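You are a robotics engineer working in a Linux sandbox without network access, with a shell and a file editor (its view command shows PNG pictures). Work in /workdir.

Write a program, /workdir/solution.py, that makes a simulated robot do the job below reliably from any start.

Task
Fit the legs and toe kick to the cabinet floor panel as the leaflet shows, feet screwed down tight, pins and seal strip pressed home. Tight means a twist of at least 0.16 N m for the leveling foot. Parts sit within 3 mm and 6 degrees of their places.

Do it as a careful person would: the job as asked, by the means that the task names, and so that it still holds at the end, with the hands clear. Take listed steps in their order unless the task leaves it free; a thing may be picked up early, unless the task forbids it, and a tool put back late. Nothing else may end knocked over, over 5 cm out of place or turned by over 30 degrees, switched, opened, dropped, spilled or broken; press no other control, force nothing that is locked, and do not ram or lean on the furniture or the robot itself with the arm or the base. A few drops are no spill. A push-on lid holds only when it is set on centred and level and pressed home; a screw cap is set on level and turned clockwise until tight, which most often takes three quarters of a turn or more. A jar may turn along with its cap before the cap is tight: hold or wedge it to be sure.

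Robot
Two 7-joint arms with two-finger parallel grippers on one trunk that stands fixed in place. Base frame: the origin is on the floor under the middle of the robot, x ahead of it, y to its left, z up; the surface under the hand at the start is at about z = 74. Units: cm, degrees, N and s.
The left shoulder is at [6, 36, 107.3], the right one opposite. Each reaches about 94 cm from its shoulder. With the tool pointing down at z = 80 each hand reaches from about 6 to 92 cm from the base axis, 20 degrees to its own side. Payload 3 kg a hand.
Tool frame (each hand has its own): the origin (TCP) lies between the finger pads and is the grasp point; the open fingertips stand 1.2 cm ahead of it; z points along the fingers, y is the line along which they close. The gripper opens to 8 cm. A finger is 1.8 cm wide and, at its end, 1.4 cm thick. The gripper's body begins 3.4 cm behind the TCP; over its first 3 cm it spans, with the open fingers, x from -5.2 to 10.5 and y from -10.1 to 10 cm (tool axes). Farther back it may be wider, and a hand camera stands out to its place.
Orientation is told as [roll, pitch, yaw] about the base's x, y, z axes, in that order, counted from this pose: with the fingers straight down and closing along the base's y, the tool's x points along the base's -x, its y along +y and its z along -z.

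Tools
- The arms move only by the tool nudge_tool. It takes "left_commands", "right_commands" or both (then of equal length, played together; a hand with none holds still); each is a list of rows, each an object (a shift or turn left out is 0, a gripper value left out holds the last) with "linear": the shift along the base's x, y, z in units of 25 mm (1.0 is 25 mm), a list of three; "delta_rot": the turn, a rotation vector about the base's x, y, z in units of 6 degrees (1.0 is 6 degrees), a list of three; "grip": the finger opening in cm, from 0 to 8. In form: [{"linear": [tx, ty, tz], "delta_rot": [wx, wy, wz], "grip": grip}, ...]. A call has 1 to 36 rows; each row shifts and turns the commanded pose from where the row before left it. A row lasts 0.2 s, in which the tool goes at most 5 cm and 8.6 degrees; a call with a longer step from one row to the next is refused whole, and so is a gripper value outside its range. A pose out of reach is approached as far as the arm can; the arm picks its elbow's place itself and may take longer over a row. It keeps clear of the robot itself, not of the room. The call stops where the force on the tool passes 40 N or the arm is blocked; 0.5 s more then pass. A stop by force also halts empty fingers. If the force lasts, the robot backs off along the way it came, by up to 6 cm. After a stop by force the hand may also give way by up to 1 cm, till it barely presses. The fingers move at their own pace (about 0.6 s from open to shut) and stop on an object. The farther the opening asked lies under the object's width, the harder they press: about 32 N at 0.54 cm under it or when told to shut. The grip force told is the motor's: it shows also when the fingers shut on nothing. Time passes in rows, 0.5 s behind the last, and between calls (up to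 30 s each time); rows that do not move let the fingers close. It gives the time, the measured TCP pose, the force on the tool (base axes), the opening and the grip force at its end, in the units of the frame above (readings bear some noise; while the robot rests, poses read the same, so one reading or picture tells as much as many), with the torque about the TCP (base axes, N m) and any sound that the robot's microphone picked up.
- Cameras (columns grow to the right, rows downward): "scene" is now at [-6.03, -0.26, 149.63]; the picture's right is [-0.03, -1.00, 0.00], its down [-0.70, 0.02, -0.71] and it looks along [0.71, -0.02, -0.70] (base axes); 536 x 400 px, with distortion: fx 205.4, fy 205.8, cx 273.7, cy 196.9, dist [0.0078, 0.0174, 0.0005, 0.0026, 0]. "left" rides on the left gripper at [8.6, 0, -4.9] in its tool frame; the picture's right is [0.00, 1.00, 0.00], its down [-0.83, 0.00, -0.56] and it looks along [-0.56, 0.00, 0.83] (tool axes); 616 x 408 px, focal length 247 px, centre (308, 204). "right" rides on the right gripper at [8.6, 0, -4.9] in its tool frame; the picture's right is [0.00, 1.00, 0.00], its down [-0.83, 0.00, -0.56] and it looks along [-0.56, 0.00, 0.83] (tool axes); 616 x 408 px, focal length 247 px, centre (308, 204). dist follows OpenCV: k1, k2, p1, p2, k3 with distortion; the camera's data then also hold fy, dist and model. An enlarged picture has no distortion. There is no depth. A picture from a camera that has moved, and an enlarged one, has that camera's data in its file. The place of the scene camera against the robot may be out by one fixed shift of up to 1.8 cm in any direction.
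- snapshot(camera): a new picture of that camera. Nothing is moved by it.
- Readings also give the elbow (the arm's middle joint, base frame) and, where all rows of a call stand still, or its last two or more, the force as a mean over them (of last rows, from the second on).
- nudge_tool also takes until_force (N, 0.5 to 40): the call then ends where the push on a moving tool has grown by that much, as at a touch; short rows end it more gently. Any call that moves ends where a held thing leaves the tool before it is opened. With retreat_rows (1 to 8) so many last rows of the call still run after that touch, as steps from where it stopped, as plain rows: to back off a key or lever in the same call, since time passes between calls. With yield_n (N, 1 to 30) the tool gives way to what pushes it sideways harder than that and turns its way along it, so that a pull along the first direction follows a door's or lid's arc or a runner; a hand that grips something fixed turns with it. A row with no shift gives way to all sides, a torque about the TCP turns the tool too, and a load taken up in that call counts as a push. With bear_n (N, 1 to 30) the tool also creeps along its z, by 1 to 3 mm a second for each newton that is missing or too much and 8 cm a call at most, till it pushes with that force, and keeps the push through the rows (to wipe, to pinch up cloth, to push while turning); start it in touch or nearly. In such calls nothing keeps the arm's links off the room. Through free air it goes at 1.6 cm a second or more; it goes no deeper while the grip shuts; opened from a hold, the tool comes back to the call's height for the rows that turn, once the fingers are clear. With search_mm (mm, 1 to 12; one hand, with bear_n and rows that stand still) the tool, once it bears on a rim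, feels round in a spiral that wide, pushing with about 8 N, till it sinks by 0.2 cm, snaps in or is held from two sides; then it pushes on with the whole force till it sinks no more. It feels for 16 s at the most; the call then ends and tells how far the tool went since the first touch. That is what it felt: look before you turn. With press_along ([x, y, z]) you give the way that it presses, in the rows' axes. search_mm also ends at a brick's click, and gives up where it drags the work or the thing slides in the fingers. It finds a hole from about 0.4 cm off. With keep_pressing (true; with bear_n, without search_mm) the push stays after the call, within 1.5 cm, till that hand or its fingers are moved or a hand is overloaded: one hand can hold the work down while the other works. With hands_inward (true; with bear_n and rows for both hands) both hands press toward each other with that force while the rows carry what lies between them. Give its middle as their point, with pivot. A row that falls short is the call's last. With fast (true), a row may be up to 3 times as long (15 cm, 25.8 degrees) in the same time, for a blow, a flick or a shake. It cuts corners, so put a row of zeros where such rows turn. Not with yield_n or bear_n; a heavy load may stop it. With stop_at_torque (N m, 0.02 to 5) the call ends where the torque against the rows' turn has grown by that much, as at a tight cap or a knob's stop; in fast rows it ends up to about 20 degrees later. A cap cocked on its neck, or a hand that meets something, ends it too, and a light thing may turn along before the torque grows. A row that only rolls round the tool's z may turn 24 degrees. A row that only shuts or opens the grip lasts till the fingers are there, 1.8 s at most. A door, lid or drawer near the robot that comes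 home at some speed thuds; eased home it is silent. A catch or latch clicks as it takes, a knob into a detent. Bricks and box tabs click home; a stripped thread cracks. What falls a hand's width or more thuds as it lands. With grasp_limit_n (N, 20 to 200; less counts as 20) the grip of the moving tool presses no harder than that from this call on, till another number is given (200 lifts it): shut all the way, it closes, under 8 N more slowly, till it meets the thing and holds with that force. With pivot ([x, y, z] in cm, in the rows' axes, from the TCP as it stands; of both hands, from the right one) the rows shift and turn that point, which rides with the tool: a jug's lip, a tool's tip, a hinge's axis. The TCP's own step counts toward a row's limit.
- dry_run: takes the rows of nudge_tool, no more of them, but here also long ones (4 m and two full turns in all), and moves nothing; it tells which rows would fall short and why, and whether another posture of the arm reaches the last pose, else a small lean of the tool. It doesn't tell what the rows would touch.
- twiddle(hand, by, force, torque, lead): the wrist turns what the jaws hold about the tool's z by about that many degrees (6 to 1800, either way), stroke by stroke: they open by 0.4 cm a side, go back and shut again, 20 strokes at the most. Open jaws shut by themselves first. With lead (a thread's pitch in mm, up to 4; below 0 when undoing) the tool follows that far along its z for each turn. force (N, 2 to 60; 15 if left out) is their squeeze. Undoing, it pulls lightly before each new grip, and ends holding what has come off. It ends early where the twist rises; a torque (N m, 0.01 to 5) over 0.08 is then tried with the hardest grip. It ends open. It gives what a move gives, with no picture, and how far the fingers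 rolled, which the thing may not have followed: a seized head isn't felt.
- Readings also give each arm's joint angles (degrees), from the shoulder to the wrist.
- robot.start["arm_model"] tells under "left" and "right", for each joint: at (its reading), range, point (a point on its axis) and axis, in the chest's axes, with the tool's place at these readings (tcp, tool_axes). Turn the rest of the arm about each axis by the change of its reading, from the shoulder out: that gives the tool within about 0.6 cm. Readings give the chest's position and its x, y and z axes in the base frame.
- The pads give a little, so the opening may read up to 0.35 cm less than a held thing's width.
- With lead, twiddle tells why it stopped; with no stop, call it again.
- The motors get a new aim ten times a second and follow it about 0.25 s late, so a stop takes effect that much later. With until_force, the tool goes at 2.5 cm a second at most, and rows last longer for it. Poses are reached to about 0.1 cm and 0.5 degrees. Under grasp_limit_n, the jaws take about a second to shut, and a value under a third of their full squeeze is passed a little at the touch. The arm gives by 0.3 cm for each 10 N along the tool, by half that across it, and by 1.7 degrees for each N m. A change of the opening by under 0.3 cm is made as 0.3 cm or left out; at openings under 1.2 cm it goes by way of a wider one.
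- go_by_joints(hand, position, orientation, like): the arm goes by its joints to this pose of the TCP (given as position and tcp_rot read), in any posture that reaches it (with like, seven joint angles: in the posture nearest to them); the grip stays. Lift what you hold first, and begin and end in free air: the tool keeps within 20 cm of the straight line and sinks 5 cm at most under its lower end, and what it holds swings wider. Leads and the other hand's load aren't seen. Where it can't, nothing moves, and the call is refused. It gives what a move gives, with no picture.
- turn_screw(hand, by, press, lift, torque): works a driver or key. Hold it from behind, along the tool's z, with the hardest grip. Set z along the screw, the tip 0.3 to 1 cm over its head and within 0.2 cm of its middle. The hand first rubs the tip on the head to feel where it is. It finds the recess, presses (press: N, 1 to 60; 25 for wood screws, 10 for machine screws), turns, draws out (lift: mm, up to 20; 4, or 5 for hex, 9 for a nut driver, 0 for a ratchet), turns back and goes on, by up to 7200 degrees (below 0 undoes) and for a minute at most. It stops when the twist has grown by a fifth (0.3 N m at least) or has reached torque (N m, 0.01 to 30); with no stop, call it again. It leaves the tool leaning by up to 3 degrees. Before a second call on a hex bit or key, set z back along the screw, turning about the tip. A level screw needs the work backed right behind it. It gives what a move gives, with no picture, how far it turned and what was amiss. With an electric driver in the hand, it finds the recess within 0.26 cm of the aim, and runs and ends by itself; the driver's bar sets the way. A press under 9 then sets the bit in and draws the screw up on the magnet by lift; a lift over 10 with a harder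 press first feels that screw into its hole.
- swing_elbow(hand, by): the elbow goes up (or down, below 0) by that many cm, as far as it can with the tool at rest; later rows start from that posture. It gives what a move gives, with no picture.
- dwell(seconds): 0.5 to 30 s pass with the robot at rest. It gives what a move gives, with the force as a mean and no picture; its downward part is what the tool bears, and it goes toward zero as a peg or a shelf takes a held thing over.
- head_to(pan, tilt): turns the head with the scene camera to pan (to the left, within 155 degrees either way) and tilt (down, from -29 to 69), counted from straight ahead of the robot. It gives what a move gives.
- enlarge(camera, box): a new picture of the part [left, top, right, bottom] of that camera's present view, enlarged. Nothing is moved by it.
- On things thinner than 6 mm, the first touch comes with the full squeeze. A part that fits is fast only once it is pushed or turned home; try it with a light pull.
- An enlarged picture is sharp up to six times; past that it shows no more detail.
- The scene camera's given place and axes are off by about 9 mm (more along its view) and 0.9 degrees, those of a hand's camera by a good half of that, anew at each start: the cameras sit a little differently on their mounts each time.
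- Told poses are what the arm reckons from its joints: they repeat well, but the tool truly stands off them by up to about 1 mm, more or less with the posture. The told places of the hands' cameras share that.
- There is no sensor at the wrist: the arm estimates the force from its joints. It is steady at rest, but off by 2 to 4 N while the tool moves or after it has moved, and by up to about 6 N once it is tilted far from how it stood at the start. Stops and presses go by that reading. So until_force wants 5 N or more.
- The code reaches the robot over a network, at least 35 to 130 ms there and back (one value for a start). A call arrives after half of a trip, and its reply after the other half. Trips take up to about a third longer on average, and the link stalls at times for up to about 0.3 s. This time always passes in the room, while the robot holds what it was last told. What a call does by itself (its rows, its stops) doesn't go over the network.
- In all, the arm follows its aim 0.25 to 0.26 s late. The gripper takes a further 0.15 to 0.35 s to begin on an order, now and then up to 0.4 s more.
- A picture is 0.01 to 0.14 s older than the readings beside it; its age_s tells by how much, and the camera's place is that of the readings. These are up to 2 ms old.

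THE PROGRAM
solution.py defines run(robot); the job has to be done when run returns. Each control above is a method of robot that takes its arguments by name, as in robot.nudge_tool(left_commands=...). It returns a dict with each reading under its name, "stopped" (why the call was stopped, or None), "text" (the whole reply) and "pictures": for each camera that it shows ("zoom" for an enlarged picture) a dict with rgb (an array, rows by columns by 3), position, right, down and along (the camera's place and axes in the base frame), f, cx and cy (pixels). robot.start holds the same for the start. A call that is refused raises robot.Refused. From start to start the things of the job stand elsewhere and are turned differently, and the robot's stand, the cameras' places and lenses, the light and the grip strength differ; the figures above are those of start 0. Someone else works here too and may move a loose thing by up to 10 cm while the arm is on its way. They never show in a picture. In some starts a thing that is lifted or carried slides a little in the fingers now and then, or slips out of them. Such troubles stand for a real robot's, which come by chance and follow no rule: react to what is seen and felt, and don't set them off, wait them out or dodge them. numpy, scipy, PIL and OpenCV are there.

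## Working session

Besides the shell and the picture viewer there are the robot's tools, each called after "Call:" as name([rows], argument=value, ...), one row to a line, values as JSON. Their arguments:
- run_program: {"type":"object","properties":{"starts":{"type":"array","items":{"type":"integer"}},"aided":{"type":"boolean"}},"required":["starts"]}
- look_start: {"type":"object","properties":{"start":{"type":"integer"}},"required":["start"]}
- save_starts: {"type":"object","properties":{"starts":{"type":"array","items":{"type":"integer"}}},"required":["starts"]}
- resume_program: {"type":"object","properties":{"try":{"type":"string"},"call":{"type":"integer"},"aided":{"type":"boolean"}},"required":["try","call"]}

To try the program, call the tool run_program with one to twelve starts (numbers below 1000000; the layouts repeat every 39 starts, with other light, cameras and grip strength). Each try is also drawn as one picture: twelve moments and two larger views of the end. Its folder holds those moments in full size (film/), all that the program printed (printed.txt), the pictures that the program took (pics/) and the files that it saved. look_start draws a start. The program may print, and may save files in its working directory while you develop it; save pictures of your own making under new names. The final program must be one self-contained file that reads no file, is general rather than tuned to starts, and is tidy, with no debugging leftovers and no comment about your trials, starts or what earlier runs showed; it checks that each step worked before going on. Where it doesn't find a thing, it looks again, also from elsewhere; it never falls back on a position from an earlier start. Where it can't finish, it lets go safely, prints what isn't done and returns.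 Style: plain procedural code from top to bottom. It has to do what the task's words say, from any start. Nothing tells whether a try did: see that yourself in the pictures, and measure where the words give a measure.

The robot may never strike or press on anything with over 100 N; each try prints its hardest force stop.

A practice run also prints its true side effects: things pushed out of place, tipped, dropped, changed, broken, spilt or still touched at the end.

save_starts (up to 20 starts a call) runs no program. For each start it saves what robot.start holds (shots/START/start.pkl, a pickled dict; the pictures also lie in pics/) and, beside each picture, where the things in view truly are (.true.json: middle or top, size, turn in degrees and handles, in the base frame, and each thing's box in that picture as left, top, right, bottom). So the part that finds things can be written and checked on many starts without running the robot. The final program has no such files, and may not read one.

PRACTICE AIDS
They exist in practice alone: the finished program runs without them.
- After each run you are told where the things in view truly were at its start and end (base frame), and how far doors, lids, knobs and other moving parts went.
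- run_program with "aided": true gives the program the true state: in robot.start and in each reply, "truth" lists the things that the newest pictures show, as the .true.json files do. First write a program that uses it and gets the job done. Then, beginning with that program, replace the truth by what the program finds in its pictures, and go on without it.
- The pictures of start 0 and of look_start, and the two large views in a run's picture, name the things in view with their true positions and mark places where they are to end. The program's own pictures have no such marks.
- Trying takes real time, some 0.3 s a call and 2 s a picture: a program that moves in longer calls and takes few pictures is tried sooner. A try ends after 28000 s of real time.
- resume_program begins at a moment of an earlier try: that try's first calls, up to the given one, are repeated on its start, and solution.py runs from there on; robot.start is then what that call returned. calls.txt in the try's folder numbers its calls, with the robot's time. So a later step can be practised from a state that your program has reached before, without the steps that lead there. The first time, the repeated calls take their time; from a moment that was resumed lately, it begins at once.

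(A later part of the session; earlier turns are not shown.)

```bash
cd /workdir; cat src/g_steps.py
```

```text
# ---------------------------------------------------------------- where the parts belong

# For each kind: the hand that fits it, how far above its place it first meets its mate, and the heights above
# its place at which the fingers may let it go.
FITTING = dict(socket=('left', 1.1, [0]), pin=('left', 1.8, [0.45, 0.95]), leg=('left', 1.6, [0]),
               clip=('right', 5.5, [0.8, 1.3, 2.0]), foot=('right', 2.0, [0]), board=('right', 2.05, [0]),
               seal=('right', 0.9, [0]))
MATES = dict(socket='panel', pin='socket', leg='socket', clip='leg', foot='leg', board='clip', seal='board')


def panel():
    return things('panel')[0]


def move_panel(pose):
    """Takes note that the panel, with all that is on it, now lies at this pose."""
    change = pose @ inv(panel()['pose'])
    for thing in [panel(), *things(state='fitted')]:
        thing['pose'] = change @ thing['pose']


def on_panel(kind, corner=None):
    return next(iter(things(kind, state='fitted', corner=corner)), None)


def place_of(kind, corner=None):
    base = panel()['pose']
    if kind == 'seal':
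        return level_pose(on_panel('board')['pose']) @ shift(z=7.4)
    if kind == 'board':
        return base @ shift(11.53)
    x, y = BIG_HOLES[corner]
    if kind == 'clip':
        return base @ shift(x, y, 2.2)
    offsets = dict(socket=shift(), pin=shift(TAB, 0, 0.5), leg=shift(z=0.5), foot=shift(z=7.7))
    return base @ shift(x, y) @ turn(z=-90 * np.sign(y)) @ offsets[kind]


def spin_of(part):
    """How far a fitted socket or clip has to be turned about its axis to point the right way."""
    return wrap(heading(place_of(part['kind'], part['corner'])[:3, 0]) - heading(part['pose'][:3, 0]))


# ---------------------------------------------------------------- keeping track of the parts

def refit(thing, views, doubt):
    """Fits a known thing to views anew; tells whether it was seen at its place."""
    pose, score = fit(thing['kind'], thing['pose'], views, doubt, blockers_for(thing))
    log('refit', thing['kind'], 'by', (pose[:3, 3] - thing['pose'][:3, 3]), rotation_of(pose @ inv(thing['pose'])).round(1), 'score', score)  #DEV
    seen = score > 0.35 and norm(pose[:3, 3] - thing['pose'][:3, 3]) < 0.6
    if seen:
        thing['pose'] = pose
    return seen


def refit_work(views):
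    """Fits the panel and all that is on it as one body; tells whether it was seen."""
    group = [(t['kind'], t['pose'], blockers_for(t)) for t in [panel(), *things(state='fitted')]]
    pivot = panel()['pose'][:3, 3]
    starts = [(shift(x), [0.7, 0.7, 0.07, 0, 0, 2.0]) for x in (0, -1.1, 1.1)]
    motion, score = refit_group(group, pivot, views, [0.2, 0.2, 0.07, 0, 0, 0.7], starts)
    log('refit work by', apply(motion, pivot) - pivot, rotation_of(motion).round(1), 'score', score)  #DEV
    if score > 0.33:
        move_panel(level_pose(motion @ panel()['pose']))
    return score > 0.33


def find_work(hand):
    """Looks for the panel afresh."""
    for yaw in (0, -50, 40):
        views = views_of(hand, np.array([68, 0, TABLE + 2]), [(0, yaw, 0)], 34)
        pose, score = search_panel(views[0])
        if score > 0.35:
            move_panel(shift(z=TABLE + 1.8 - pose[2, 3]) @ level_pose(pose))
            if refit_work(views):
                return
    raise RuntimeError('the panel was not found again')


def refit_held(hand, views):
    """Measures how the held part sits in the fingers. It slides most readily downward, and turns between the pads."""
    part, pose = STATE['held'][hand], tool(hand)
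    sideways, pads = unit(np.cross(pose[:3, 1], UP)), apply(pose, [0, 0, 0.5])
    if part['kind'] in LONG:
        doubt, enough = np.array([0.25, 0.15, 0.2, 0.5, 1.0, 0.7]), 0.6
        changes = [shift(*slide * sideways) for slide in np.arange(-10, 10.1, 0.8)]
    else:
        doubt, enough = np.array([0.04, 0.03, 0.15, 0.3, 0.6, 2.0]), 0.52
        changes = [about(pads, np.r_[0, 0, 0, angle * pose[:3, 1]]) for angle in range(-36, 37, 9)]
    motion, score = refit_group([(part['kind'], part['pose'], blockers_for(part))], pads, views, doubt,
                                [(np.eye(4), 4 * doubt), *((change, 1.5 * doubt) for change in changes)], enough,
                                np.c_[sideways, pose[:3, 1], np.cross(sideways, pose[:3, 1])])
    log('held', part['kind'], 'by', apply(inv(pose) @ motion, pose[:3, 3]), rotation_of(inv(pose) @ motion @ pose).round(1), 'score', score)  #DEV
    if score > 0.25:
        part['pose'] = motion @ part['pose']
        part['grip'] = inv(pose) @ part['pose']


def seen_in_place(part, views):
    """Whether a fitted part is seen fully down in its place. Notes how a socket or clip has spun there."""
    kind, place = part['kind'], part['pose']
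    doubt = [0.15, 0.15, 0.2, 0.5, 0.5, 0.5] if kind in LONG else [0.04, 0.04, 0.2, 0.2, 0.2, 2.5]
    spins = kind in ('socket', 'clip')
    pose, score = (fit if kind == 'leg' else fit_closely)(kind, place, views, doubt, blockers_for(part), (0, 0, 0))
    error = inv(place_of(kind, part['corner'])) @ pose
    log('in place', kind, part['corner'], desc(error), 'score', score, truth_of(part))  #DEV
    if score < 0.3 or abs(error[2, 3]) > 0.38 or norm(error[:2, 3]) > 0.3 or lean_of(error) > 4:
        return False
    if spins or kind in LONG:
        part['pose'] = place @ turn(z=heading((inv(place) @ pose)[:3, 0])) if spins else level_pose(pose)
    return True


def search_round(part, views, centre, reach):
    """The best pose and score for a lost part near a point, among all the ways in which it can have come to lie."""
    kind, last = part['kind'], part['pose']
    model, heights, blockers = MODELS[kind], room_of(others(part, *things('leaflet')), [0])[0], blockers_for(part)
    twins = [t for t in others(part) if t['kind'] == kind]
    doubt = np.array([0.3, 0.3, 0.2, *[min(16 / model['radius'], 6)] * 3])
    lying = [turn(z=yaw) @ pose for pose in (resting(kind, down) for down in DOWNS[kind])
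             for yaw in yaws_of(kind, pose, np.clip(70 / model['radius'], 3, 20))]

    def square(point, half):
        return point[0] - half, point[0] + half, point[1] - half, point[1] + half

    def rating(pose, score):
        gap, middle = clearance(pose, model['skin'], heights), apply(pose, model['middle'])
        unlikely = gap > 0.5 or (gap < -0.6 and lean_of(pose) > 20)
        impossible = gap > 1.5 or middle[0] < 47 or apply(pose, model['corners'])[:, 2].min() < TABLE - 0.6
        shown = edge_weight(kind, pose, views, blockers) / (edge_weight(kind, pose, views, ()) + 10)
        return (score - 0.3 * max(0.6 - shown, 0) - 0.08 * unlikely - impossible
                - 0.05 * sum(norm(middle - miss) < 0.8 for miss in part['missed']))

    def best(fitter, poses, count, doubt=doubt):
        fits = [fitter(kind, pose, views, doubt, blockers) for pose in poses if not overlaps(kind, pose, twins)]
        unlike = []
        for pose, score in sorted(((pose, rating(pose, score)) for pose, score in fits), key=lambda f: -f[1]):
            if not overlaps(kind, pose, twins) and all(norm((pose - other)[:3, 2:]) > 0.4 for other, _ in unlike):
                unlike.append((pose, score))
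        return unlike[:count]

    trials = [shift(z=-drop) @ last for drop in np.arange(0, middle_of(part)[2] - TABLE, 0.5)]
    trials += guesses(kind, views, square(centre, reach), [shift(*-middle_of(part)[:2]) @ t for t in trials], 12)
    fits = best(fit, trials + guesses(kind, views, square(centre, reach), lying, 60, heights), 5)
    log('stage one', [(desc(p), round(float(s), 2)) for p, s in fits[:2]])  #DEV
    if not fits:
        return None, 0.0
    for middle in [apply(pose, model['middle']) for pose, _ in fits[:1 if fits[0][1] > 0.6 else 3]]:
        levels = [shift(z=middle[2] + rise - apply(pose, model['middle'])[2]) @ pose
                  for rise in np.arange(-1.5, 1.6, 0.5) for pose in lying]
        fits += best(fit, guesses(kind, views, square(middle, 1.5), levels, 24), 4)
    fits = best(fit_closely, [pose for pose, _ in best(fit, [pose for pose, _ in fits], 4)], 4, 0.5 * doubt)
    log('search', kind, len(trials), [(desc(p), round(float(s), 2)) for p, s in fits])  #DEV
    rivals = [f for f in fits if overlaps(kind, f[0], [dict(part, pose=fits[0][0], state='loose')])]
    pose, score = most_telling(kind, rivals or fits[:1], views, blockers, fits[0][1] / 2)
    return right_way_round(pose, views, blockers) if kind == 'board' else pose, score


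def find_again(part):
    """Looks for a part that was dropped or moved: first round its last place, then all over the bench."""
    last, best, swing = middle_of(part), (None, 0.0), -35 * (len(part['missed']) % 3)
    spots = sorted(product((60, 82), (-31, 0, 31)), key=lambda spot: norm(spot - last[:2]))
    enough = 0.43 if MODELS[part['kind']]['colour'] in ('red', 'yellow') else 0.5
    for index, spot in enumerate([last[:2], *spots, last[:2]]):
        hand = 'left' if spot[1] + 8 * SIDE[FITTING[part['kind']][0]] > 0 else 'right'
        turns = [(0, 0), (-75, 10), (50, 0)] if index < 7 else [(-35, 20), (-110, 25), (20, -20)]
        views = views_of(hand, np.r_[spot, TABLE + 2], [(0, yaw + swing, pitch) for yaw, pitch in turns],
                         25 if index % 7 == 0 else 31)
        refit_work(views)
        best = max(best, search_round(part, views, spot, 13 if index % 7 == 0 else 18), key=lambda f: f[1])
        if best[1] > max(enough - 0.02 * index, 0.38):
            part.update(pose=best[0], state='loose', strayed=True)
            log('found again', part['kind'], desc(part['pose']), best[1], truth_of(part))  #DEV
            return
    raise RuntimeError(f"the {part['kind']} was not found again")


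# ---------------------------------------------------------------- taking a part and letting it go

def choose(part, goals, hands):
    """How to take a part to one of its goals, with the first of the hands that can; None if there is no way."""
    room = room_of(others(part))
    for hand in hands:
        for _ in range(6):
            move = best_move(hand, part, part['pose'], goals, room)
            if move is None:
                break
            stops = [shift(z=lift) @ end @ move['grasp'] for end in (part['pose'], move['goal']) for lift in (HOVER, 0)]
            log('choose', part['kind'], hand, 'cost', move['cost'], numbers_of(hand, stops[1]).round(1), numbers_of(hand, stops[3]).round(1), 'open', move['opening'], 'at', move['grasp'][:3, 3].round(2))  #DEV
            if max(stop[2, 2] for stop in stops) < -0.98 or arm_can(hand, stops):
                return move
            part['barred'].append((stops[1], 16.0))
    return None


def take(part, move):
    """Looks at a part from just above and, if it lies where it was, takes it and lifts it."""
    hand, kind, planned = move['hand'], part['kind'], part['pose'] @ move['grasp']
    part['barred'].append((planned, 0.7))
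    make_way(hand)
    travel(hand, shift(z=HOVER) @ planned, move['opening'])
    turning = np.clip(12 / MODELS[kind]['radius'], 1.2, 3)
    height, leaning = (0.1, turning / 2) if part.get('strayed') else (0.04, turning / 12)
    if not refit(part, [look(hand)], [0.22, 0.22, height, leaning, leaning, turning]):
        part.update(state='lost', missed=[*part['missed'], middle_of(part)])
        raise RuntimeError(f'the {kind} is not where it was')
    target = part['pose'] @ move['grasp']
    if wrist_state(hand, target)[0] < 0.1:
        target[:3, :3] = planned[:3, :3]
    if not any(step_to(hand, shift(z=rise) @ target, pace, until_force=force)
               for rise, pace, force in ((1.6, 1.0, 12), (0, 0.5, 10))):
        settle(hand, target, 0.3)
    width = set_grip(hand, 0) if norm((tool(hand) - target)[:3, 3]) < 0.45 else 0
    if not -0.45 < width - move['width'] < 0.25:
        set_grip(hand, move['opening'])
        glide(hand, shift(z=HOVER) @ tool(hand))
        part.update(state='lost', missed=[*part['missed'], middle_of(part)])
        raise RuntimeError(f'the {kind} did not come to lie between the fingers')
    grip = inv(tool(hand)) @ part['pose']
    grip[1, 3] -= (grip @ move['grasp'])[1, 3]
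    part.update(grip=grip, width=width, origin=part['pose'], state='held', snaps=STATE['snaps'], adopted=False)
    STATE['held'][hand] = part
    glide(hand, shift(z=2.5) @ tool(hand), 0.8)


def holding_at(hand, pose, height=0.0):
    """The tool's pose with the held part so far above a pose."""
    return shift(z=height) @ pose @ inv(STATE['held'][hand]['grip'])


def height_over(hand, pose):
    return tool(hand)[2, 3] - holding_at(hand, pose)[2, 3]


def let_go(hand, **features):
    part = STATE['held'].pop(hand)
    part.update({'pose': tool(hand) @ part['grip'], 'hand': hand, **features})
    if read(hand, 'opening') < part['width'] + 0.6:
        set_grip(hand, part['width'] + 0.9)
    glide(hand, shift(z=HOVER) @ tool(hand), 1.5)


def space_map(heights, level):
    """For each cell, how far it is to the nearest thing that stands higher than a level."""
    return CELL * cv2.distanceTransform((heights < level + 0.25).astype(np.uint8), cv2.DIST_L2, 5)


def free_spots(part):
    """The places on the panel and the bench that have the most room round them."""
    heights, rated = room_of(others(part), [0])[0], []
    for level in (TABLE, panel()['pose'][2, 3]):
        space = space_map(level + abs(heights - level), level)
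        for point in np.mgrid[59:80:1.5, -45:46:1.5, level:level + 1].reshape(3, -1).T:
            rated.append((min(space[cells_of(point)], 8) - norm(point[:2] - [65, 0]) / 40, point))
    spots = []
    for _, point in sorted(rated, key=lambda r: -r[0]):
        if len(spots) < 3 and all(norm(point - spot) > 6 for spot in spots):
            spots.append(point)
    return spots


def places_to_rest(part, poses):
    """Free places (cost, pose) for a part that is to lie in one of these ways; the more upright the better."""
    places = [(0.2 * k + lean_of(pose) / 25, shift(*spot) @ turn(z=yaw) @ pose)
              for k, spot in enumerate(free_spots(part)) for pose in poses for yaw in range(0, 360, 30)]
    if part['kind'] == 'seal':
        places += [(-1.0, part['home'] @ turn(z=yaw) @ pose) for pose in poses for yaw in (0, 180)]
    heights = room_of(others(part), [0])[0]
    return [(cost, pose) for cost, pose in places if clearance(pose, MODELS[part['kind']]['skin'], heights) > -0.3]


def set_down(hand, goal):
    travel(hand, holding_at(hand, goal, 2.5))
    step_to(hand, holding_at(hand, goal, -0.4), 0.3, until_force=7)
    let_go(hand, state='lost')


def put_aside(hand):
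    """Sets the held part down where there is room; the board or a pin goes back to where it was taken."""
    part = STATE['held'][hand]
    glide(hand, shift(z=2) @ tool(hand), 1.0, until_force=15)
    if part['kind'] in ('board', 'pin'):
        return set_down(hand, part['origin'])
    down = np.round(part['grip'][2, :3]) * [1, 0, 1] if part['kind'] == 'seal' else -(tool(hand) @ part['grip'])[2, :3]
    costs, goals = zip(*places_to_rest(part, [resting(part['kind'], down)]))
< truncated lines 288-368 >
...90)


def hand_over(giver):
    """Passes the seal to the other hand, which takes its free end a quarter turn nearer to its back."""
    seal, taker = STATE['held'][giver], OTHER[giver]
    end, roll = np.sign(inv(seal['grip'])[1, 3]), 90 * roll_of(seal)
    new_roll = roll - 90 * np.sign(roll)
    pose = shift(60, 0, 97) @ turn(z=0 if end == SIDE[giver] else 180) @ turn(y=(roll + new_roll) / 2)
    travel(giver, holding_at(giver, pose))
    grasp = shift(0, -9 * end, 0.6) @ turn(y=-new_roll) @ posture([0, 0, 0.85], 90 * end)
    width, target = 1.2 if new_roll % 180 else 2.1, tool(giver) @ seal['grip'] @ grasp
    travel(taker, target @ shift(z=-5), 5.5)
    refit_held(giver, [look(taker)])
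    step_to(taker, seal['pose'] @ grasp, 0.8, until_force=10)
    if not -0.45 < set_grip(taker, 0) - width < 0.4:
        set_grip(taker, 5.5)
        glide(taker, target @ shift(z=-5))
        raise RuntimeError('the seal could not be passed to the other hand')
    STATE['held'] = {taker: seal}
    seal.update(grip=inv(grasp), width=width)
    set_grip(giver, 5.5)
    glide(giver, tool(giver) @ shift(z=-6))
    withdraw(giver)
    return taker


def right_seal(seal, hands):
    """Takes a seal that has rolled over or lies hemmed in by one end, and lays it upright where it first lay."""
    seal['holds'] = 'seal end'
    places = places_to_rest(seal, [resting('seal', np.round(-seal['pose'][2, :3] * [1, 0, 1]))])
    move = choose(seal, places, hands)
    if move is None:
        return shove(seal, places, hands)
    take(seal, move)
    hand = move['hand']
    while hand == 'left' or roll_of(seal):
        hand = hand_over(hand)
    put_aside(hand)


# ---------------------------------------------------------------- setting a part in its place

def views_along(hand):
    """Views of the toe kick from one end and from aslant, by the hand that is free."""
    point, views = apply(place_of('board'), [-0.8, 7 * SIDE[hand], 6]), []
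    for yaw, pitch in ((-45, -22), (-90, -24)):
        travel(hand, viewpoint(hand, point, yaw * SIDE[hand], pitch, 29), 8)
        views.append(look(hand))
    return views


def line_up(hand, corner, yaw):
    """Holds the part just over its place, measures both, and gives the pose that it is to go to."""
    kind = STATE['held'][hand]['kind']

    def goal():
        place = place_of(kind, corner)
        if kind == 'pin':
            place[:3, 3] = apply(on_panel('socket', corner)['pose'], [TAB, 0, 0.5])
        return place @ turn(z=yaw)

    aside = shift(0.7 * (kind == 'board'))
    travel(hand, holding_at(hand, goal() @ aside, FITTING[kind][1] + (0.9 if kind in LONG else 1.8)))
    views = views_along(OTHER[hand]) if kind in LONG else [look(hand)]
    refit_held(hand, views)
    if kind == 'pin':
        seen_in_place(on_panel('socket', corner), views)
    if not refit_work(views):
        find_work(OTHER[hand] if kind in LONG else hand)
        return None
    if kind in ('pin', 'seal'):
        seen_in_place(on_panel('socket', corner) if kind == 'pin' else on_panel('board'), views)
    return goal()


def lower(hand, goal, entry, stop):
    """Lowers the held part into its mate until it is stop above its goal, feeling for the way in if it catches."""
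    for height, pace, force in ((entry + 0.7, 1.0, 12), (entry + 0.25, 0.4, 10), (stop - 0.15, 0.25, 9)):
        if height < height_over(hand, goal):
            step_to(hand, holding_at(hand, goal, height), pace, until_force=force)
    log('lowered', tool(hand)[:3, 3] - holding_at(hand, goal)[:3, 3], rotation_of(tool(hand) @ inv(holding_at(hand, goal))).round(1))  #DEV
    if height_over(hand, goal) > entry - 0.3:
        play(hand, [{}] * 5, bear_n=10, search_mm=4, press_along=[0, 0, -1])
        log('searched', tool(hand)[:3, 3] - holding_at(hand, goal)[:3, 3])  #DEV
    if stop + 0.3 < height_over(hand, goal) <= entry - 0.3:
        step_to(hand, shift(z=stop - 0.15 - height_over(hand, goal)) @ tool(hand), 0.25, until_force=15)
        log('poked', tool(hand)[:3, 3] - holding_at(hand, goal)[:3, 3])  #DEV
    return height_over(hand, goal) <= entry - 0.3


def poke(hand, path, stop):
    """Takes the held pin along a path, just clear of what it stood on, and lowers it; tells how high it then is."""
    now, height = tool(hand), height_over(hand, path[-1]) + 0.12
    poses = [shift(z=0.12) @ now] + [shift(*(holding_at(hand, pose, height) - now)[:3, 3]) @ now for pose in path]
    play(hand, rows_for(now, poses), until_force=12)
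    step_to(hand, holding_at(hand, path[-1], stop - 0.15), 0.25, until_force=9)
    log('poked', tool(hand)[:3, 3] - holding_at(hand, path[-1])[:3, 3])  #DEV
    return height_over(hand, path[-1])


def lower_pin(hand, goal, corner, stop):
    """Sets the pin's tip in the socket's tab, swings the tab with it, and pokes along that arc for the panel's hole."""
    socket, deep = on_panel('socket', corner), max(0.85, stop + 0.15)
    for height, pace, force in ((2.7, 1.0, 12), (2.25, 0.4, 10), (stop - 0.15, 0.25, 9)):
        step_to(hand, holding_at(hand, goal, height), pace, until_force=force)
    log('spin', spin_of(socket), 'lowered', tool(hand)[:3, 3] - holding_at(hand, goal)[:3, 3])  #DEV
    for x, y in [*circle(0.18, count=6), *circle(0.34, start=30, end=390, count=6)]:
        if height_over(hand, goal) > 1.5 and poke(hand, [shift(x, y) @ goal], stop) <= 1.5:
            goal = shift(x, y) @ goal
    for miss in (0, 2, -2, 4, -4):
        if deep < height_over(hand, goal) <= 1.5:
            start, swing = socket['pose'], spin_of(socket) + miss
            socket['pose'] = start @ turn(z=swing)
            arc = [start @ turn(z=angle) for angle in np.linspace(0, swing, int(abs(swing) / 4) + 2)[1:]]
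            path = [shift(*apply(pose, [TAB, 0, 0]) - apply(start, [TAB, 0, 0])) @ goal for pose in arc]
            poke(hand, path, stop)
            goal = path[-1]
    if height_over(hand, goal) <= deep:
        socket['pose'] = place_of('socket', corner)
    return height_over(hand, goal) <= deep


def lower_board(hand, goal):
    """Brings the board's face up to the tongues and slides it down them, so that its brackets go over them."""
    for aside, height in ((0.6, 2.6), (-0.15, 2.5), (-0.15, 1.2), (0, -0.15)):
        step_to(hand, holding_at(hand, goal @ shift(aside), height), 0.25, until_force=8)
        log('board', aside, height, tool(hand)[:3, 3] - holding_at(hand, goal)[:3, 3], rotation_of(tool(hand) @ inv(holding_at(hand, goal))).round(1))  #DEV
        if height_over(hand, goal) > max(height, 0) + 0.35:
            return False
    return True


def lower_seal(hand, goal):
    for height, pace in ((1.4, 0.4), (1.1, 0.3), (-0.4, 0.15)):
        step_to(hand, holding_at(hand, goal, height), pace, until_force=14)
        log('seal', height, tool(hand)[:3, 3] - holding_at(hand, goal)[:3, 3], rotation_of(tool(hand) @ inv(holding_at(hand, goal))).round(1))  #DEV
    return height_over(hand, goal) < 1.0


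def screw_down(hand):
    """Turns the foot until it is tight, and tells whether it got so."""
    for _ in range(4):
        stopped = call('twiddle', hand=hand, by=1800, force=20, torque=0.3, lead=4)['stopped']
        if stopped:
            return 'torque' in stopped
    return False


def insert(hand, corner, yaw, stop):
    """Lines the held part up and puts it into its mate; tells whether it went in."""
    kind = STATE['held'][hand]['kind']
    goal, entry = line_up(hand, corner, yaw), FITTING[kind][1]
    if goal is None:
        return False
    if kind == 'pin':
        return lower_pin(hand, goal, corner, stop)
    if kind in LONG:
        return (lower_board if kind == 'board' else lower_seal)(hand, goal)
    return lower(hand, goal, entry, 1.55 if kind == 'foot' else stop)


def set_in(part, corner):
    """Takes a part to its place and leaves it there."""
    kind = part['kind']
    first, _, stops = FITTING[kind]
    hands = [first, OTHER[first]]
    ways = [(0.6 * k, stop, yaw) for k, stop in enumerate(stops) for yaw in range(0, 360, SYMMETRY[kind] or 15)]
    goals = [(cost, place_of(kind, corner) @ shift(z=stop) @ turn(z=yaw)) for cost, stop, yaw in ways]
    part['holds'] = kind
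    move = choose(part, goals, hands)
    if move is None:
        return right_seal(part, hands) if kind == 'seal' else turn_over(part, goals, hands)
    take(part, move)
    hand, (_, stop, yaw) = move['hand'], ways[move['index']]
    if not any(insert(hand, corner, yaw, stop) for _ in range(3)):
        put_aside(hand)
        for mate in things(MATES[kind], state='fitted'):
            if corner in (None, mate['corner']):
                inspect(mate, at_hand=False)
        raise RuntimeError(f'the {kind} did not go into its place')
    on_axis = norm(part['grip'][:2, 3]) < 0.25 and part['grip'][2, 2] < -0.998
    tight = kind == 'foot' and on_axis and screw_down(hand)
    let_go(hand, state='fitted', corner=corner, done=False, tight=tight, pose=place_of(kind, corner) @ turn(z=yaw))


def easiest(point, yaws, opening, hands):
    """The hand, and its pose at a point with one of these turns, that comes down most easily."""
    poses, room = np.array([posture(point, yaw) for yaw in yaws]), room_of(others())
    costs = np.array([hindrance(hand, shift(z=0.4) @ poses, opening, room) + 2 * rank
                      + abs(wrist_state(hand, poses)[1] - read(hand, 'joint angles')[6]) / 300
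                      for rank, hand in enumerate(hands)])
    row, column = np.unravel_index(costs.argmin(), costs.shape)
    return hands[row], poses[column]


def press(hand, pose, force):
    """Presses down with the shut fingers to a tool pose; tells how far above it they come to rest."""
    make_way(hand)
    if read(hand, 'opening') > 0.3:
        set_grip(hand, 0)
    travel(hand, shift(z=2.5) @ pose)
    step_to(hand, shift(z=1.0) @ pose, 0.5, until_force=10)
    step_to(hand, shift(z=-0.3 - 0.03 * force) @ pose, 0.15, until_force=force)
    height = tool(hand)[2, 3] - pose[2, 3]
    log('pressed', force, height)  #DEV
    glide(hand, shift(z=2.5) @ pose)
    return height


def press_home(part, spots):
    """Presses on spots of a part's top, harder if no snap is heard; tells whether it is fully down at all of them."""
    place, hands = place_of(part['kind'], part['corner']), [part['hand'], OTHER[part['hand']]]
    yaws = heading(place[:3, 0]) + np.array([0, 180, 20, -20, 160, 200, 90, -90])
    for force in (24, 38):
        heights = [press(*easiest(apply(place, spot) + 1.2 * UP, yaws, 0, hands), force) for spot in spots]
        if STATE['snaps'] > part['snaps'] and max(heights) < 0.45:
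            return True
    return max(np.abs(heights)) < 0.35


def tighten(foot):
    """Takes hold of a foot that stands in its leg and screws it down; tells whether it got tight."""
    hand, pose = easiest(apply(foot['pose'], [0, 0, 1.45]), range(0, 360, 30), 6.2, HANDS[::-1])
    make_way(hand)
    travel(hand, shift(z=HOVER) @ pose, 6.2)
    step_to(hand, pose, 0.8, until_force=10)
    foot.update(tight=screw_down(hand), hand=hand, pose=place_of('foot', foot['corner']))
    glide(hand, shift(z=HOVER) @ tool(hand), 1.5)
    return foot['tight']


def square_clip(clip, hand):
    """Turns a clip on its leg by shutting the fingers on its tongue where the tongue ought to be."""
    place = place_of('clip', clip['corner'])
    _, pose = easiest(apply(place, [3.5, 0, 4.0]), heading(place[:3, 0]) + np.array([0, 180]), 7.5, [hand])
    make_way(hand)
    travel(hand, shift(z=HOVER) @ pose, 7.5)
    step_to(hand, pose, 0.6, until_force=10)
    set_grip(hand, 2.05)
    set_grip(hand, 4)
    glide(hand, shift(z=HOVER) @ pose, 1.5)
    clip['pose'] = place


def inspect(part, at_hand=True):
    """Looks whether a fitted part sits in its place: from where the hand is, and if in doubt from two more sides."""
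    hand = part['hand']
    for first in (True, False):
        if first and part['kind'] in LONG:
            withdraw('right')
            views = views_along('left')
        elif first and at_hand:
            views = [look(hand)]
        else:
            turns = [(0, -30, -12), (0, -110, 15)] if first else [(0, 10, 0), (0, -70, 10)]
            views = views_of(hand, middle_of(part), turns, 22)
        if refit_work(views) and seen_in_place(part, views):
            return
    part['state'] = 'lost'
    raise RuntimeError(f"the {part['kind']} does not sit in its place")


def finish(part):
    """Presses home what has to be pressed, and makes sure that the part is as it should be."""
    kind, fast = part['kind'], True
    if kind == 'foot':
        fast = part['tight'] or tighten(part)
    if kind in ('pin', 'seal'):
        fast = press_home(part, [(0, y, 1.2) for y in ((0, -11, 11) if kind == 'seal' else (0,))])
    inspect(part)
    if not fast:
        part['state'] = 'lost'
        raise RuntimeError(f'the {kind} is not fast')
    part['done'] = True


def adopt(part, corner):
    """Counts a part as set in its place if that is where it was found again."""
    kind, place = part['kind'], place_of(part['kind'], corner)
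    error = inv(place) @ part['pose']
    highest = dict(pin=1.1, foot=2.1, seal=0.7).get(kind, 0.38)
    askew = kind in ('socket', 'clip', 'board') and abs(heading(error[:3, 0])) > 40
    if norm(error[:2, 3]) < 0.3 and -0.4 < error[2, 3] < highest and lean_of(error) < 6 and not askew:
        height = max(error[2, 3], 0) if kind == 'foot' else 0
        part.update(state='fitted', corner=corner, done=False, tight=False, adopted=True, hand=FITTING[kind][0],
                    pose=place @ shift(z=height) @ turn(z=heading(error[:3, 0])))


def pull_panel():
    """Draws the panel near by its two near sockets, so that either hand reaches all of its holes."""
    for corner, (hand, yaws) in enumerate(zip(HANDS, ((-90, -70, -110), (-60, -45, 120, 135)))):
        hold = inv(panel()['pose']) @ easiest(apply(place_of('socket', corner), 2 * UP), yaws, 5.8, [hand])[1]
        travel(hand, shift(z=HOVER) @ panel()['pose'] @ hold, 5.8)
        if not refit_work([look(hand)]) or step_to(hand, panel()['pose'] @ hold, 1.0, until_force=12):
            raise RuntimeError('the panel could not be taken by its sockets')
    call('nudge_tool', left_commands=[dict(grip=0)], right_commands=[dict(grip=0)])
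    start = panel()['pose']
    goal, yaw = shift(62.6, 0, start[2, 3]), heading(start[:3, 0])
    motions = np.array([shift(*(start + s * (goal - start))[:3, 3]) @ turn(z=yaw * (1 - s)) @ inv(start)
                        for s in np.linspace(0, 1, 25)[1:]])
    call('nudge_tool', **{f'{hand}_commands': rows_for(tool(hand), motions @ tool(hand)) for hand in HANDS})
    move_panel(goal)
    call('nudge_tool', left_commands=[dict(grip=5.6)], right_commands=[dict(grip=5.6)])
    call('nudge_tool', **{f'{hand}_commands': [dict(linear=[0, 0, 0.7])] * 4 for hand in HANDS})
    withdraw('right')
    if not refit_work([look('left')]):
        find_work('left')
```

```bash
cd /workdir; sed -n 280,375p src/g_steps.py; cat src/h_main.py src/x_seal.py src/dev_hooks.py
```

```text
def put_aside(hand):
    """Sets the held part down where there is room; the board or a pin goes back to where it was taken."""
    part = STATE['held'][hand]
    glide(hand, shift(z=2) @ tool(hand), 1.0, until_force=15)
    if part['kind'] in ('board', 'pin'):
        return set_down(hand, part['origin'])
    down = np.round(part['grip'][2, :3]) * [1, 0, 1] if part['kind'] == 'seal' else -(tool(hand) @ part['grip'])[2, :3]
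    costs, goals = zip(*places_to_rest(part, [resting(part['kind'], down)]))
    tools = np.array([holding_at(hand, goal) for goal in goals])
    swings = abs(wrist_state(hand, tools)[1] - read(hand, 'joint angles')[6]) / 200
    set_down(hand, goals[np.argmin(costs + swings + hindrance(hand, tools, part['width'] + 0.8, room_of(others())))])


def first_move(part, places, goals, hands):
    """A move to one of the places, if possible one from which the part can go on to a goal."""
    room, first = room_of(others(part)), None
    for _ in range(6):
        move = choose(part, places, hands) if places else None
        if move is None:
            break
        if any(best_move(hand, part, move['goal'], goals, room) for hand in hands):
            return move
        first = first or move
        places = [(cost, pose) for cost, pose in places if norm(pose - move['goal']) > 1.2]
    return first


def ways_to_shove(part, hands):
    """Pushes with the shut fingers that a part is free to follow: cost, hand, the tool's first pose, the shift."""
    middle, points = middle_of(part), apply(part['pose'], MODELS[part['kind']]['skin'])
    core, room = points - 0.4 * unit((points - middle) * [1, 1, 0]), room_of(others(part), (0, *MARGINS))
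    around, floor = np.maximum(room[1:], room_of([part], MARGINS[:1])), points[:, 2].min()
    space = sum(np.minimum(space_map(room[0], floor + height), 4 + height) for height in (0.3, 4))
    tilts = [np.zeros(3), *(lean * axis for lean in (15, 30) for axis in ANY[::3])]
    attitudes = np.array([posture([0, 0, 0], yaw, tilt) for yaw in range(0, 360, 15) for tilt in tilts])
    tips = apply_each(attitudes, np.vstack(finger_pieces(0)[::2]))
    for hand, direction, rise in product(hands, ANY[::2], (0.2, 0.6 * (points[:, 2].max() - floor))):
        starts, behind = attitudes.copy(), ((points - middle) @ direction).min() - 0.5 - (tips @ direction).max(1)
        starts[:, :3, 3] = middle + np.outer(behind, direction)
        starts[:, 2, 3] = floor + rise - tips[..., 2].min(1)
        costs, least = hindrance(hand, starts, 0, around), slant(starts) + penalties(part, starts) + rise
        for length in range(1, 11):
            slide, end, free = shift(*length * direction), middle + length * direction, costs < 9
            if not free.any() or end[0] < 55 or clearance(slide, core, room[0]) < -0.4:
                break
            costs[free] = np.maximum(costs[free], hindrance(hand, slide @ starts[free], 0, room[1:]))
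            if costs.min() < 9 and length % 2 == 0:
                best = np.argmin(costs + least)
                yield costs[best] + least[best] + length / 20 - space[cells_of(end)] / 2, hand, starts[best], slide


def shove(part, goals, hands):
    """Pushes a part that no hand can take toward more room, if possible to where it can go on to a goal."""
    ways, room = sorted(ways_to_shove(part, hands), key=lambda way: way[0]), room_of(others(part))
    if not ways or part['kind'] == 'board':
        part.update(state='lost', missed=[*part['missed'], middle_of(part)])
        raise RuntimeError(f"the {part['kind']} lies where no hand can get at it")
    useful = (way for way in ways[:80] if any(best_move(h, part, way[3] @ part['pose'], goals, room) for h in hands))
    _, hand, start, slide = next(useful, ways[0])
    log('shove', part['kind'], hand, numbers_of(hand, start).round(1), slide[:3, 3])  #DEV
    part['barred'].append((start, 1.0))
    push(hand, start, slide @ start)
    part.update(state='lost', pose=slide @ part['pose'])


def push(hand, start, end):
    make_way(hand)
    travel(hand, shift(z=HOVER) @ start, 0)
    step_to(hand, start, 0.8, until_force=10)
    step_to(hand, end, 0.5, until_force=10)
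    glide(hand, shift(z=HOVER) @ tool(hand), 1.5)


def turn_over(part, goals, hands):
    """Lays a part that cannot go straight to a goal nearer to upright, or else where there is more room."""
    kind, lean, down = part['kind'], lean_of(part['pose']), -part['pose'][2, :3]
    poses = [shift(z=0.7 * (less > 0)) @ resting(kind, apply(turn(z=heading(down) + side) @ turn(y=-less), -UP))
             for less in LEANS[kind] if less < lean - 10 for side in range(0, 360, 90 if lean > 150 else 360)]
    better, roomier = places_to_rest(part, poses), places_to_rest(part, [resting(kind, down)])
    move = first_move(part, better, goals, hands) or first_move(part, roomier, goals + better, hands)
    if move is None:
        return shove(part, roomier or goals, hands)
    take(part, move)
    set_down(move['hand'], move['goal'])


def roll_of(seal):
    """How far round the held seal the hand is from the seal's back, in quarter turns."""
    return round(heading([-seal['grip'][2, 2], seal['grip'][2, 0]]) / 90)


def hand_over(giver):
    """Passes the seal to the other hand, which takes its free end a quarter turn nearer to its back."""
    seal, taker = STATE['held'][giver], OTHER[giver]
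    end, roll = np.sign(inv(seal['grip'])[1, 3]), 90 * roll_of(seal)
    new_roll = roll - 90 * np.sign(roll)


# ---------------------------------------------------------------- the job

STEPS = [*product(['socket', 'pin'], range(4)), *product(['leg'], (3, 2, 1, 0)), ('clip', 2), ('clip', 3),
         *product(['foot'], (2, 3, 0, 1)), ('board', None), ('seal', None)]
CORNERS = {0: 'near left ', 1: 'near right ', 2: 'far left ', 3: 'far right ', None: ''}


def get_ready():
    """Calibrates both hand cameras and finds all the parts."""
    views = []
    STATE['things'] = []
    for hand in HANDS[::-1]:
        STATE['offset'][hand], STATE['mount'][hand] = np.zeros(3), np.eye(4)
        withdraw(OTHER[hand])
        calibrate(hand)
        views += views_of(hand, np.array([88, 8 * SIDE[hand], TABLE + 6]), [(0, 0, -15)]) + survey(hand)[2:3]
    note_fixtures(views)


def steps_left():
    return [(kind, corner) for kind, corner in STEPS if not things(kind, state='fitted', corner=corner, done=True)]


def check_clips():
    for hand, corner in (('left', 2), ('right', 3)):
        clip = on_panel('clip', corner)
        for _ in range(3):
            views = views_of(hand, apply(clip['pose'], [3, 0, 2]), [(0, -80, 10)], 20)
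            if not (refit_work(views) and seen_in_place(clip, views)):
                inspect(clip)
            if abs(spin_of(clip)) < 4.5:
                break
            square_clip(clip, hand)


def do_step(kind, corner):
    for part in things(state='lost'):
        find_again(part)
    for part in things(kind, state='loose', adopted=False):
        if on_panel(kind, corner) is None:
            adopt(part, corner)
    if on_panel(kind, corner) is None:
        if (kind, corner) not in STEPS[:2] and panel()['pose'][0, 3] > 63.6 and not things('leg', state='fitted'):
            pull_panel()
        if kind == 'board':
            check_clips()
        set_in(min(things(kind, state='loose'),
                   key=lambda t: t['pose'][0, 3] + 0.3 * abs(t['pose'][1, 3]) - 100 * t.get('strayed', 0)), corner)
    if on_panel(kind, corner):
        finish(on_panel(kind, corner))


def lift_clear(hand):
    """Lets go of what a hand still holds and lifts it clear."""
    if hand in STATE['held']:
        let_go(hand, state='lost')
    if tool(hand)[2, 3] < 93:
        glide(hand, shift(z=93 - tool(hand)[2, 3]) @ tool(hand))


def succeeds(action, *arguments):
    """Does an action; tells whether it went through, and prints what went wrong if not."""
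    try:
        action(*arguments)
    except (RuntimeError, STATE['robot'].Refused) as trouble:
        print(trouble)
        log('TROUBLE', trouble)  #DEV
        return False
    return True


def free_hands():
    for hand in HANDS:
        if hand in STATE['held']:
            succeeds(put_aside, hand)
        succeeds(lift_clear, hand)


def run(robot):
    STATE.update(robot=robot, reading=robot.start)
    for hand in HANDS:
        STATE['bias'][hand] = (camera_of(robot.start['pictures'][hand]) @ inv(MOUNT))[:3, 3] - read(hand, 'position')
        STATE['offset'][hand] = np.zeros(3)
    ready = any(succeeds(get_ready) for _ in range(3))
    tries = dict.fromkeys(STEPS, 0)
    while ready and steps_left() and tries[steps_left()[0]] < 10:
        step = steps_left()[0]
        checkpoint('%s%s_%d' % (*step, tries[step]))  #DEV
        tries[step] += 1
        if not succeeds(do_step, *step):
            free_hands()
    for hand in HANDS:
        succeeds(withdraw, hand)
    log('real', time.time() - DEV['t0'], 'cpu', time.process_time(), 'left', steps_left())  #DEV
    missing = ', '.join(CORNERS[corner] + kind for kind, corner in steps_left())
    print(f'Not done: {missing}.' if missing else 'Done.')


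# practice harness: the seal is rolled over and has to be righted
import random
def run(robot):
    rng = random.Random(int(robot.start['pictures']['scene']['rgb'].sum()))
    STATE.update(robot=robot, reading=robot.start)
    for hand in HANDS:
        STATE['bias'][hand] = (camera_of(robot.start['pictures'][hand]) @ inv(MOUNT))[:3, 3] - read(hand, 'position')
        STATE['offset'][hand] = np.zeros(3)
    get_ready()
    board, seal = things('board')[0], things('seal')[0]
    move = choose(board, [(0, panel()['pose'] @ shift(0, 0) @ turn(z=y)) for y in (0, 180)], ['right'])
    take(board, move); set_down('right', move['goal']); board['state'] = 'fixed'
    for round_ in range(3):
        try:
            seal['holds'] = 'seal'
            move = choose(seal, [(0, seal['pose'])], ['right']); take(seal, move)
            lean = rng.uniform(65, 95) if round_ else 70
            travel('right', shift(70, -30, 88) @ turn(z=rng.uniform(-10, 25)) @ DOWN)
            glide('right', shift(*tool('right')[:3, 3]) @ turn(x=lean) @ shift(*-tool('right')[:3, 3]) @ tool('right'))
            STATE['held'].pop('right'); seal.update(pose=tool('right') @ seal['grip'], state='lost')
            set_grip('right', 5); log('DROPPED', lean); glide('right', shift(z=8) @ tool('right'))
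        except RuntimeError as e:
            log('TROUBLE setup', e); free_hands()
        for k in range(5):
            try:
                find_again(seal); checkpoint('seal%d_%d' % (round_, k))
                if lean_of(seal['pose']) < 20 and (k or round_): break
                right_seal(seal, ['right', 'left'])
            except (RuntimeError, robot.Refused) as e:
                log('TROUBLE', e); free_hands()
        print(round_, k, desc(seal['pose']))
        if seal['state'] != 'loose' or lean_of(seal['pose']) > 20: break
    for hand in HANDS: succeeds(withdraw, hand)


DEV = dict(log=open('log.txt', 'w'), views=0, calls=0, truth={}, save=True, t0=time.time())  #DEV
np.set_printoptions(precision=3, suppress=True, linewidth=220)  #DEV
def log(*a):  #DEV
    t = STATE['reading']['time'] if STATE['reading'] else 0  #DEV
    print('[%d %.0f]' % (DEV['calls'], t), *[round(x, 3) if isinstance(x, float) else x for x in a], file=DEV['log'], flush=True)  #DEV
def desc(T): return '%s yaw %.1f lean %.1f' % (T[:3, 3].round(2), heading(T[:3, 0]), lean_of(T))  #DEV
def dev_call(name, arguments, reply):  #DEV
    DEV['calls'] += 1  #DEV
    if 'truth' in reply: DEV['truth'] = reply['truth']  #DEV
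    if name in ('nudge_tool', 'twiddle', 'dwell'):  #DEV
        hand = arguments.get('hand') or ('left' if 'left_commands' in arguments else 'right')  #DEV
        extra = {k: str(v).split('; the commanded')[0].replace('the force on the tool changed by as much as was asked', 'FORCE') for k, v in reply.items() if not k.startswith(('left_', 'right_', 'chest', 'head', 'stopped in', 'left joints', 'right joints')) and k not in ('text', 'time', 'pictures', 'truth') and v}  #DEV
        opts = {k: v for k, v in arguments.items() if not k.endswith('commands')}  #DEV
        log('    .', hand[0], len(arguments.get(hand + '_commands', [])), opts or '', tool(hand)[:3, 3].round(2), read(hand, 'tcp_rot'), 'F', read(hand, 'contact_force'), 'g', read(hand, 'opening'), read(hand, 'finger_force'), 'q', read(hand, 'joint angles').round().astype(int), extra or '')  #DEV
def dev_view(hand, picture, view):  #DEV
    DEV['views'] += 1; view['id'] = DEV['views']  #DEV
    log('    view', view['id'], hand, picture['f'])  #DEV
    if DEV['save']: pickle.dump(dict(picture=dict(picture, rgb=cv2.imencode('.png', picture['rgb'])[1]), camera=view['camera'], cast=STATE['cast'][hand], fingers=view['fingers'], tool=view['tool'], told=view['told'], truth=DEV['truth'], things=[dict(kind=t['kind'], pose=t['pose'], state=t['state']) for t in things()]), open('v%03d.pkl' % view['id'], 'wb'))  #DEV
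def checkpoint(name):  #DEV
    log('CHECKPOINT', name, 'call', DEV['calls'])  #DEV
    pickle.dump(({k: v for k, v in STATE.items() if k not in ('robot', 'reading')}, DEV['calls']), open('cp_%s.pkl' % name, 'wb'))  #DEV
def truth_of(part):  #DEV
    c = middle_of(part); T = DEV['truth']  #DEV
    t = min(T, key=lambda t: norm(np.array(t['centre']) - c)) if T else None  #DEV
    return t and (t['name'], t['centre'], t['yaw'], t['tilt'], t['foot_top_z'])  #DEV
def resume(robot):  #DEV
    if 'RESUME' not in globals(): return False  #DEV
    import base64  #DEV
    state, DEV['calls'] = pickle.loads(base64.b64decode(RESUME)); DEV['views'] = 200  #DEV
    STATE.update(state); STATE.update(robot=robot, reading=robot.start)  #DEV
    if 'left_position' not in robot.start: call('dwell', seconds=0.5)  #DEV
    return True  #DEV
```

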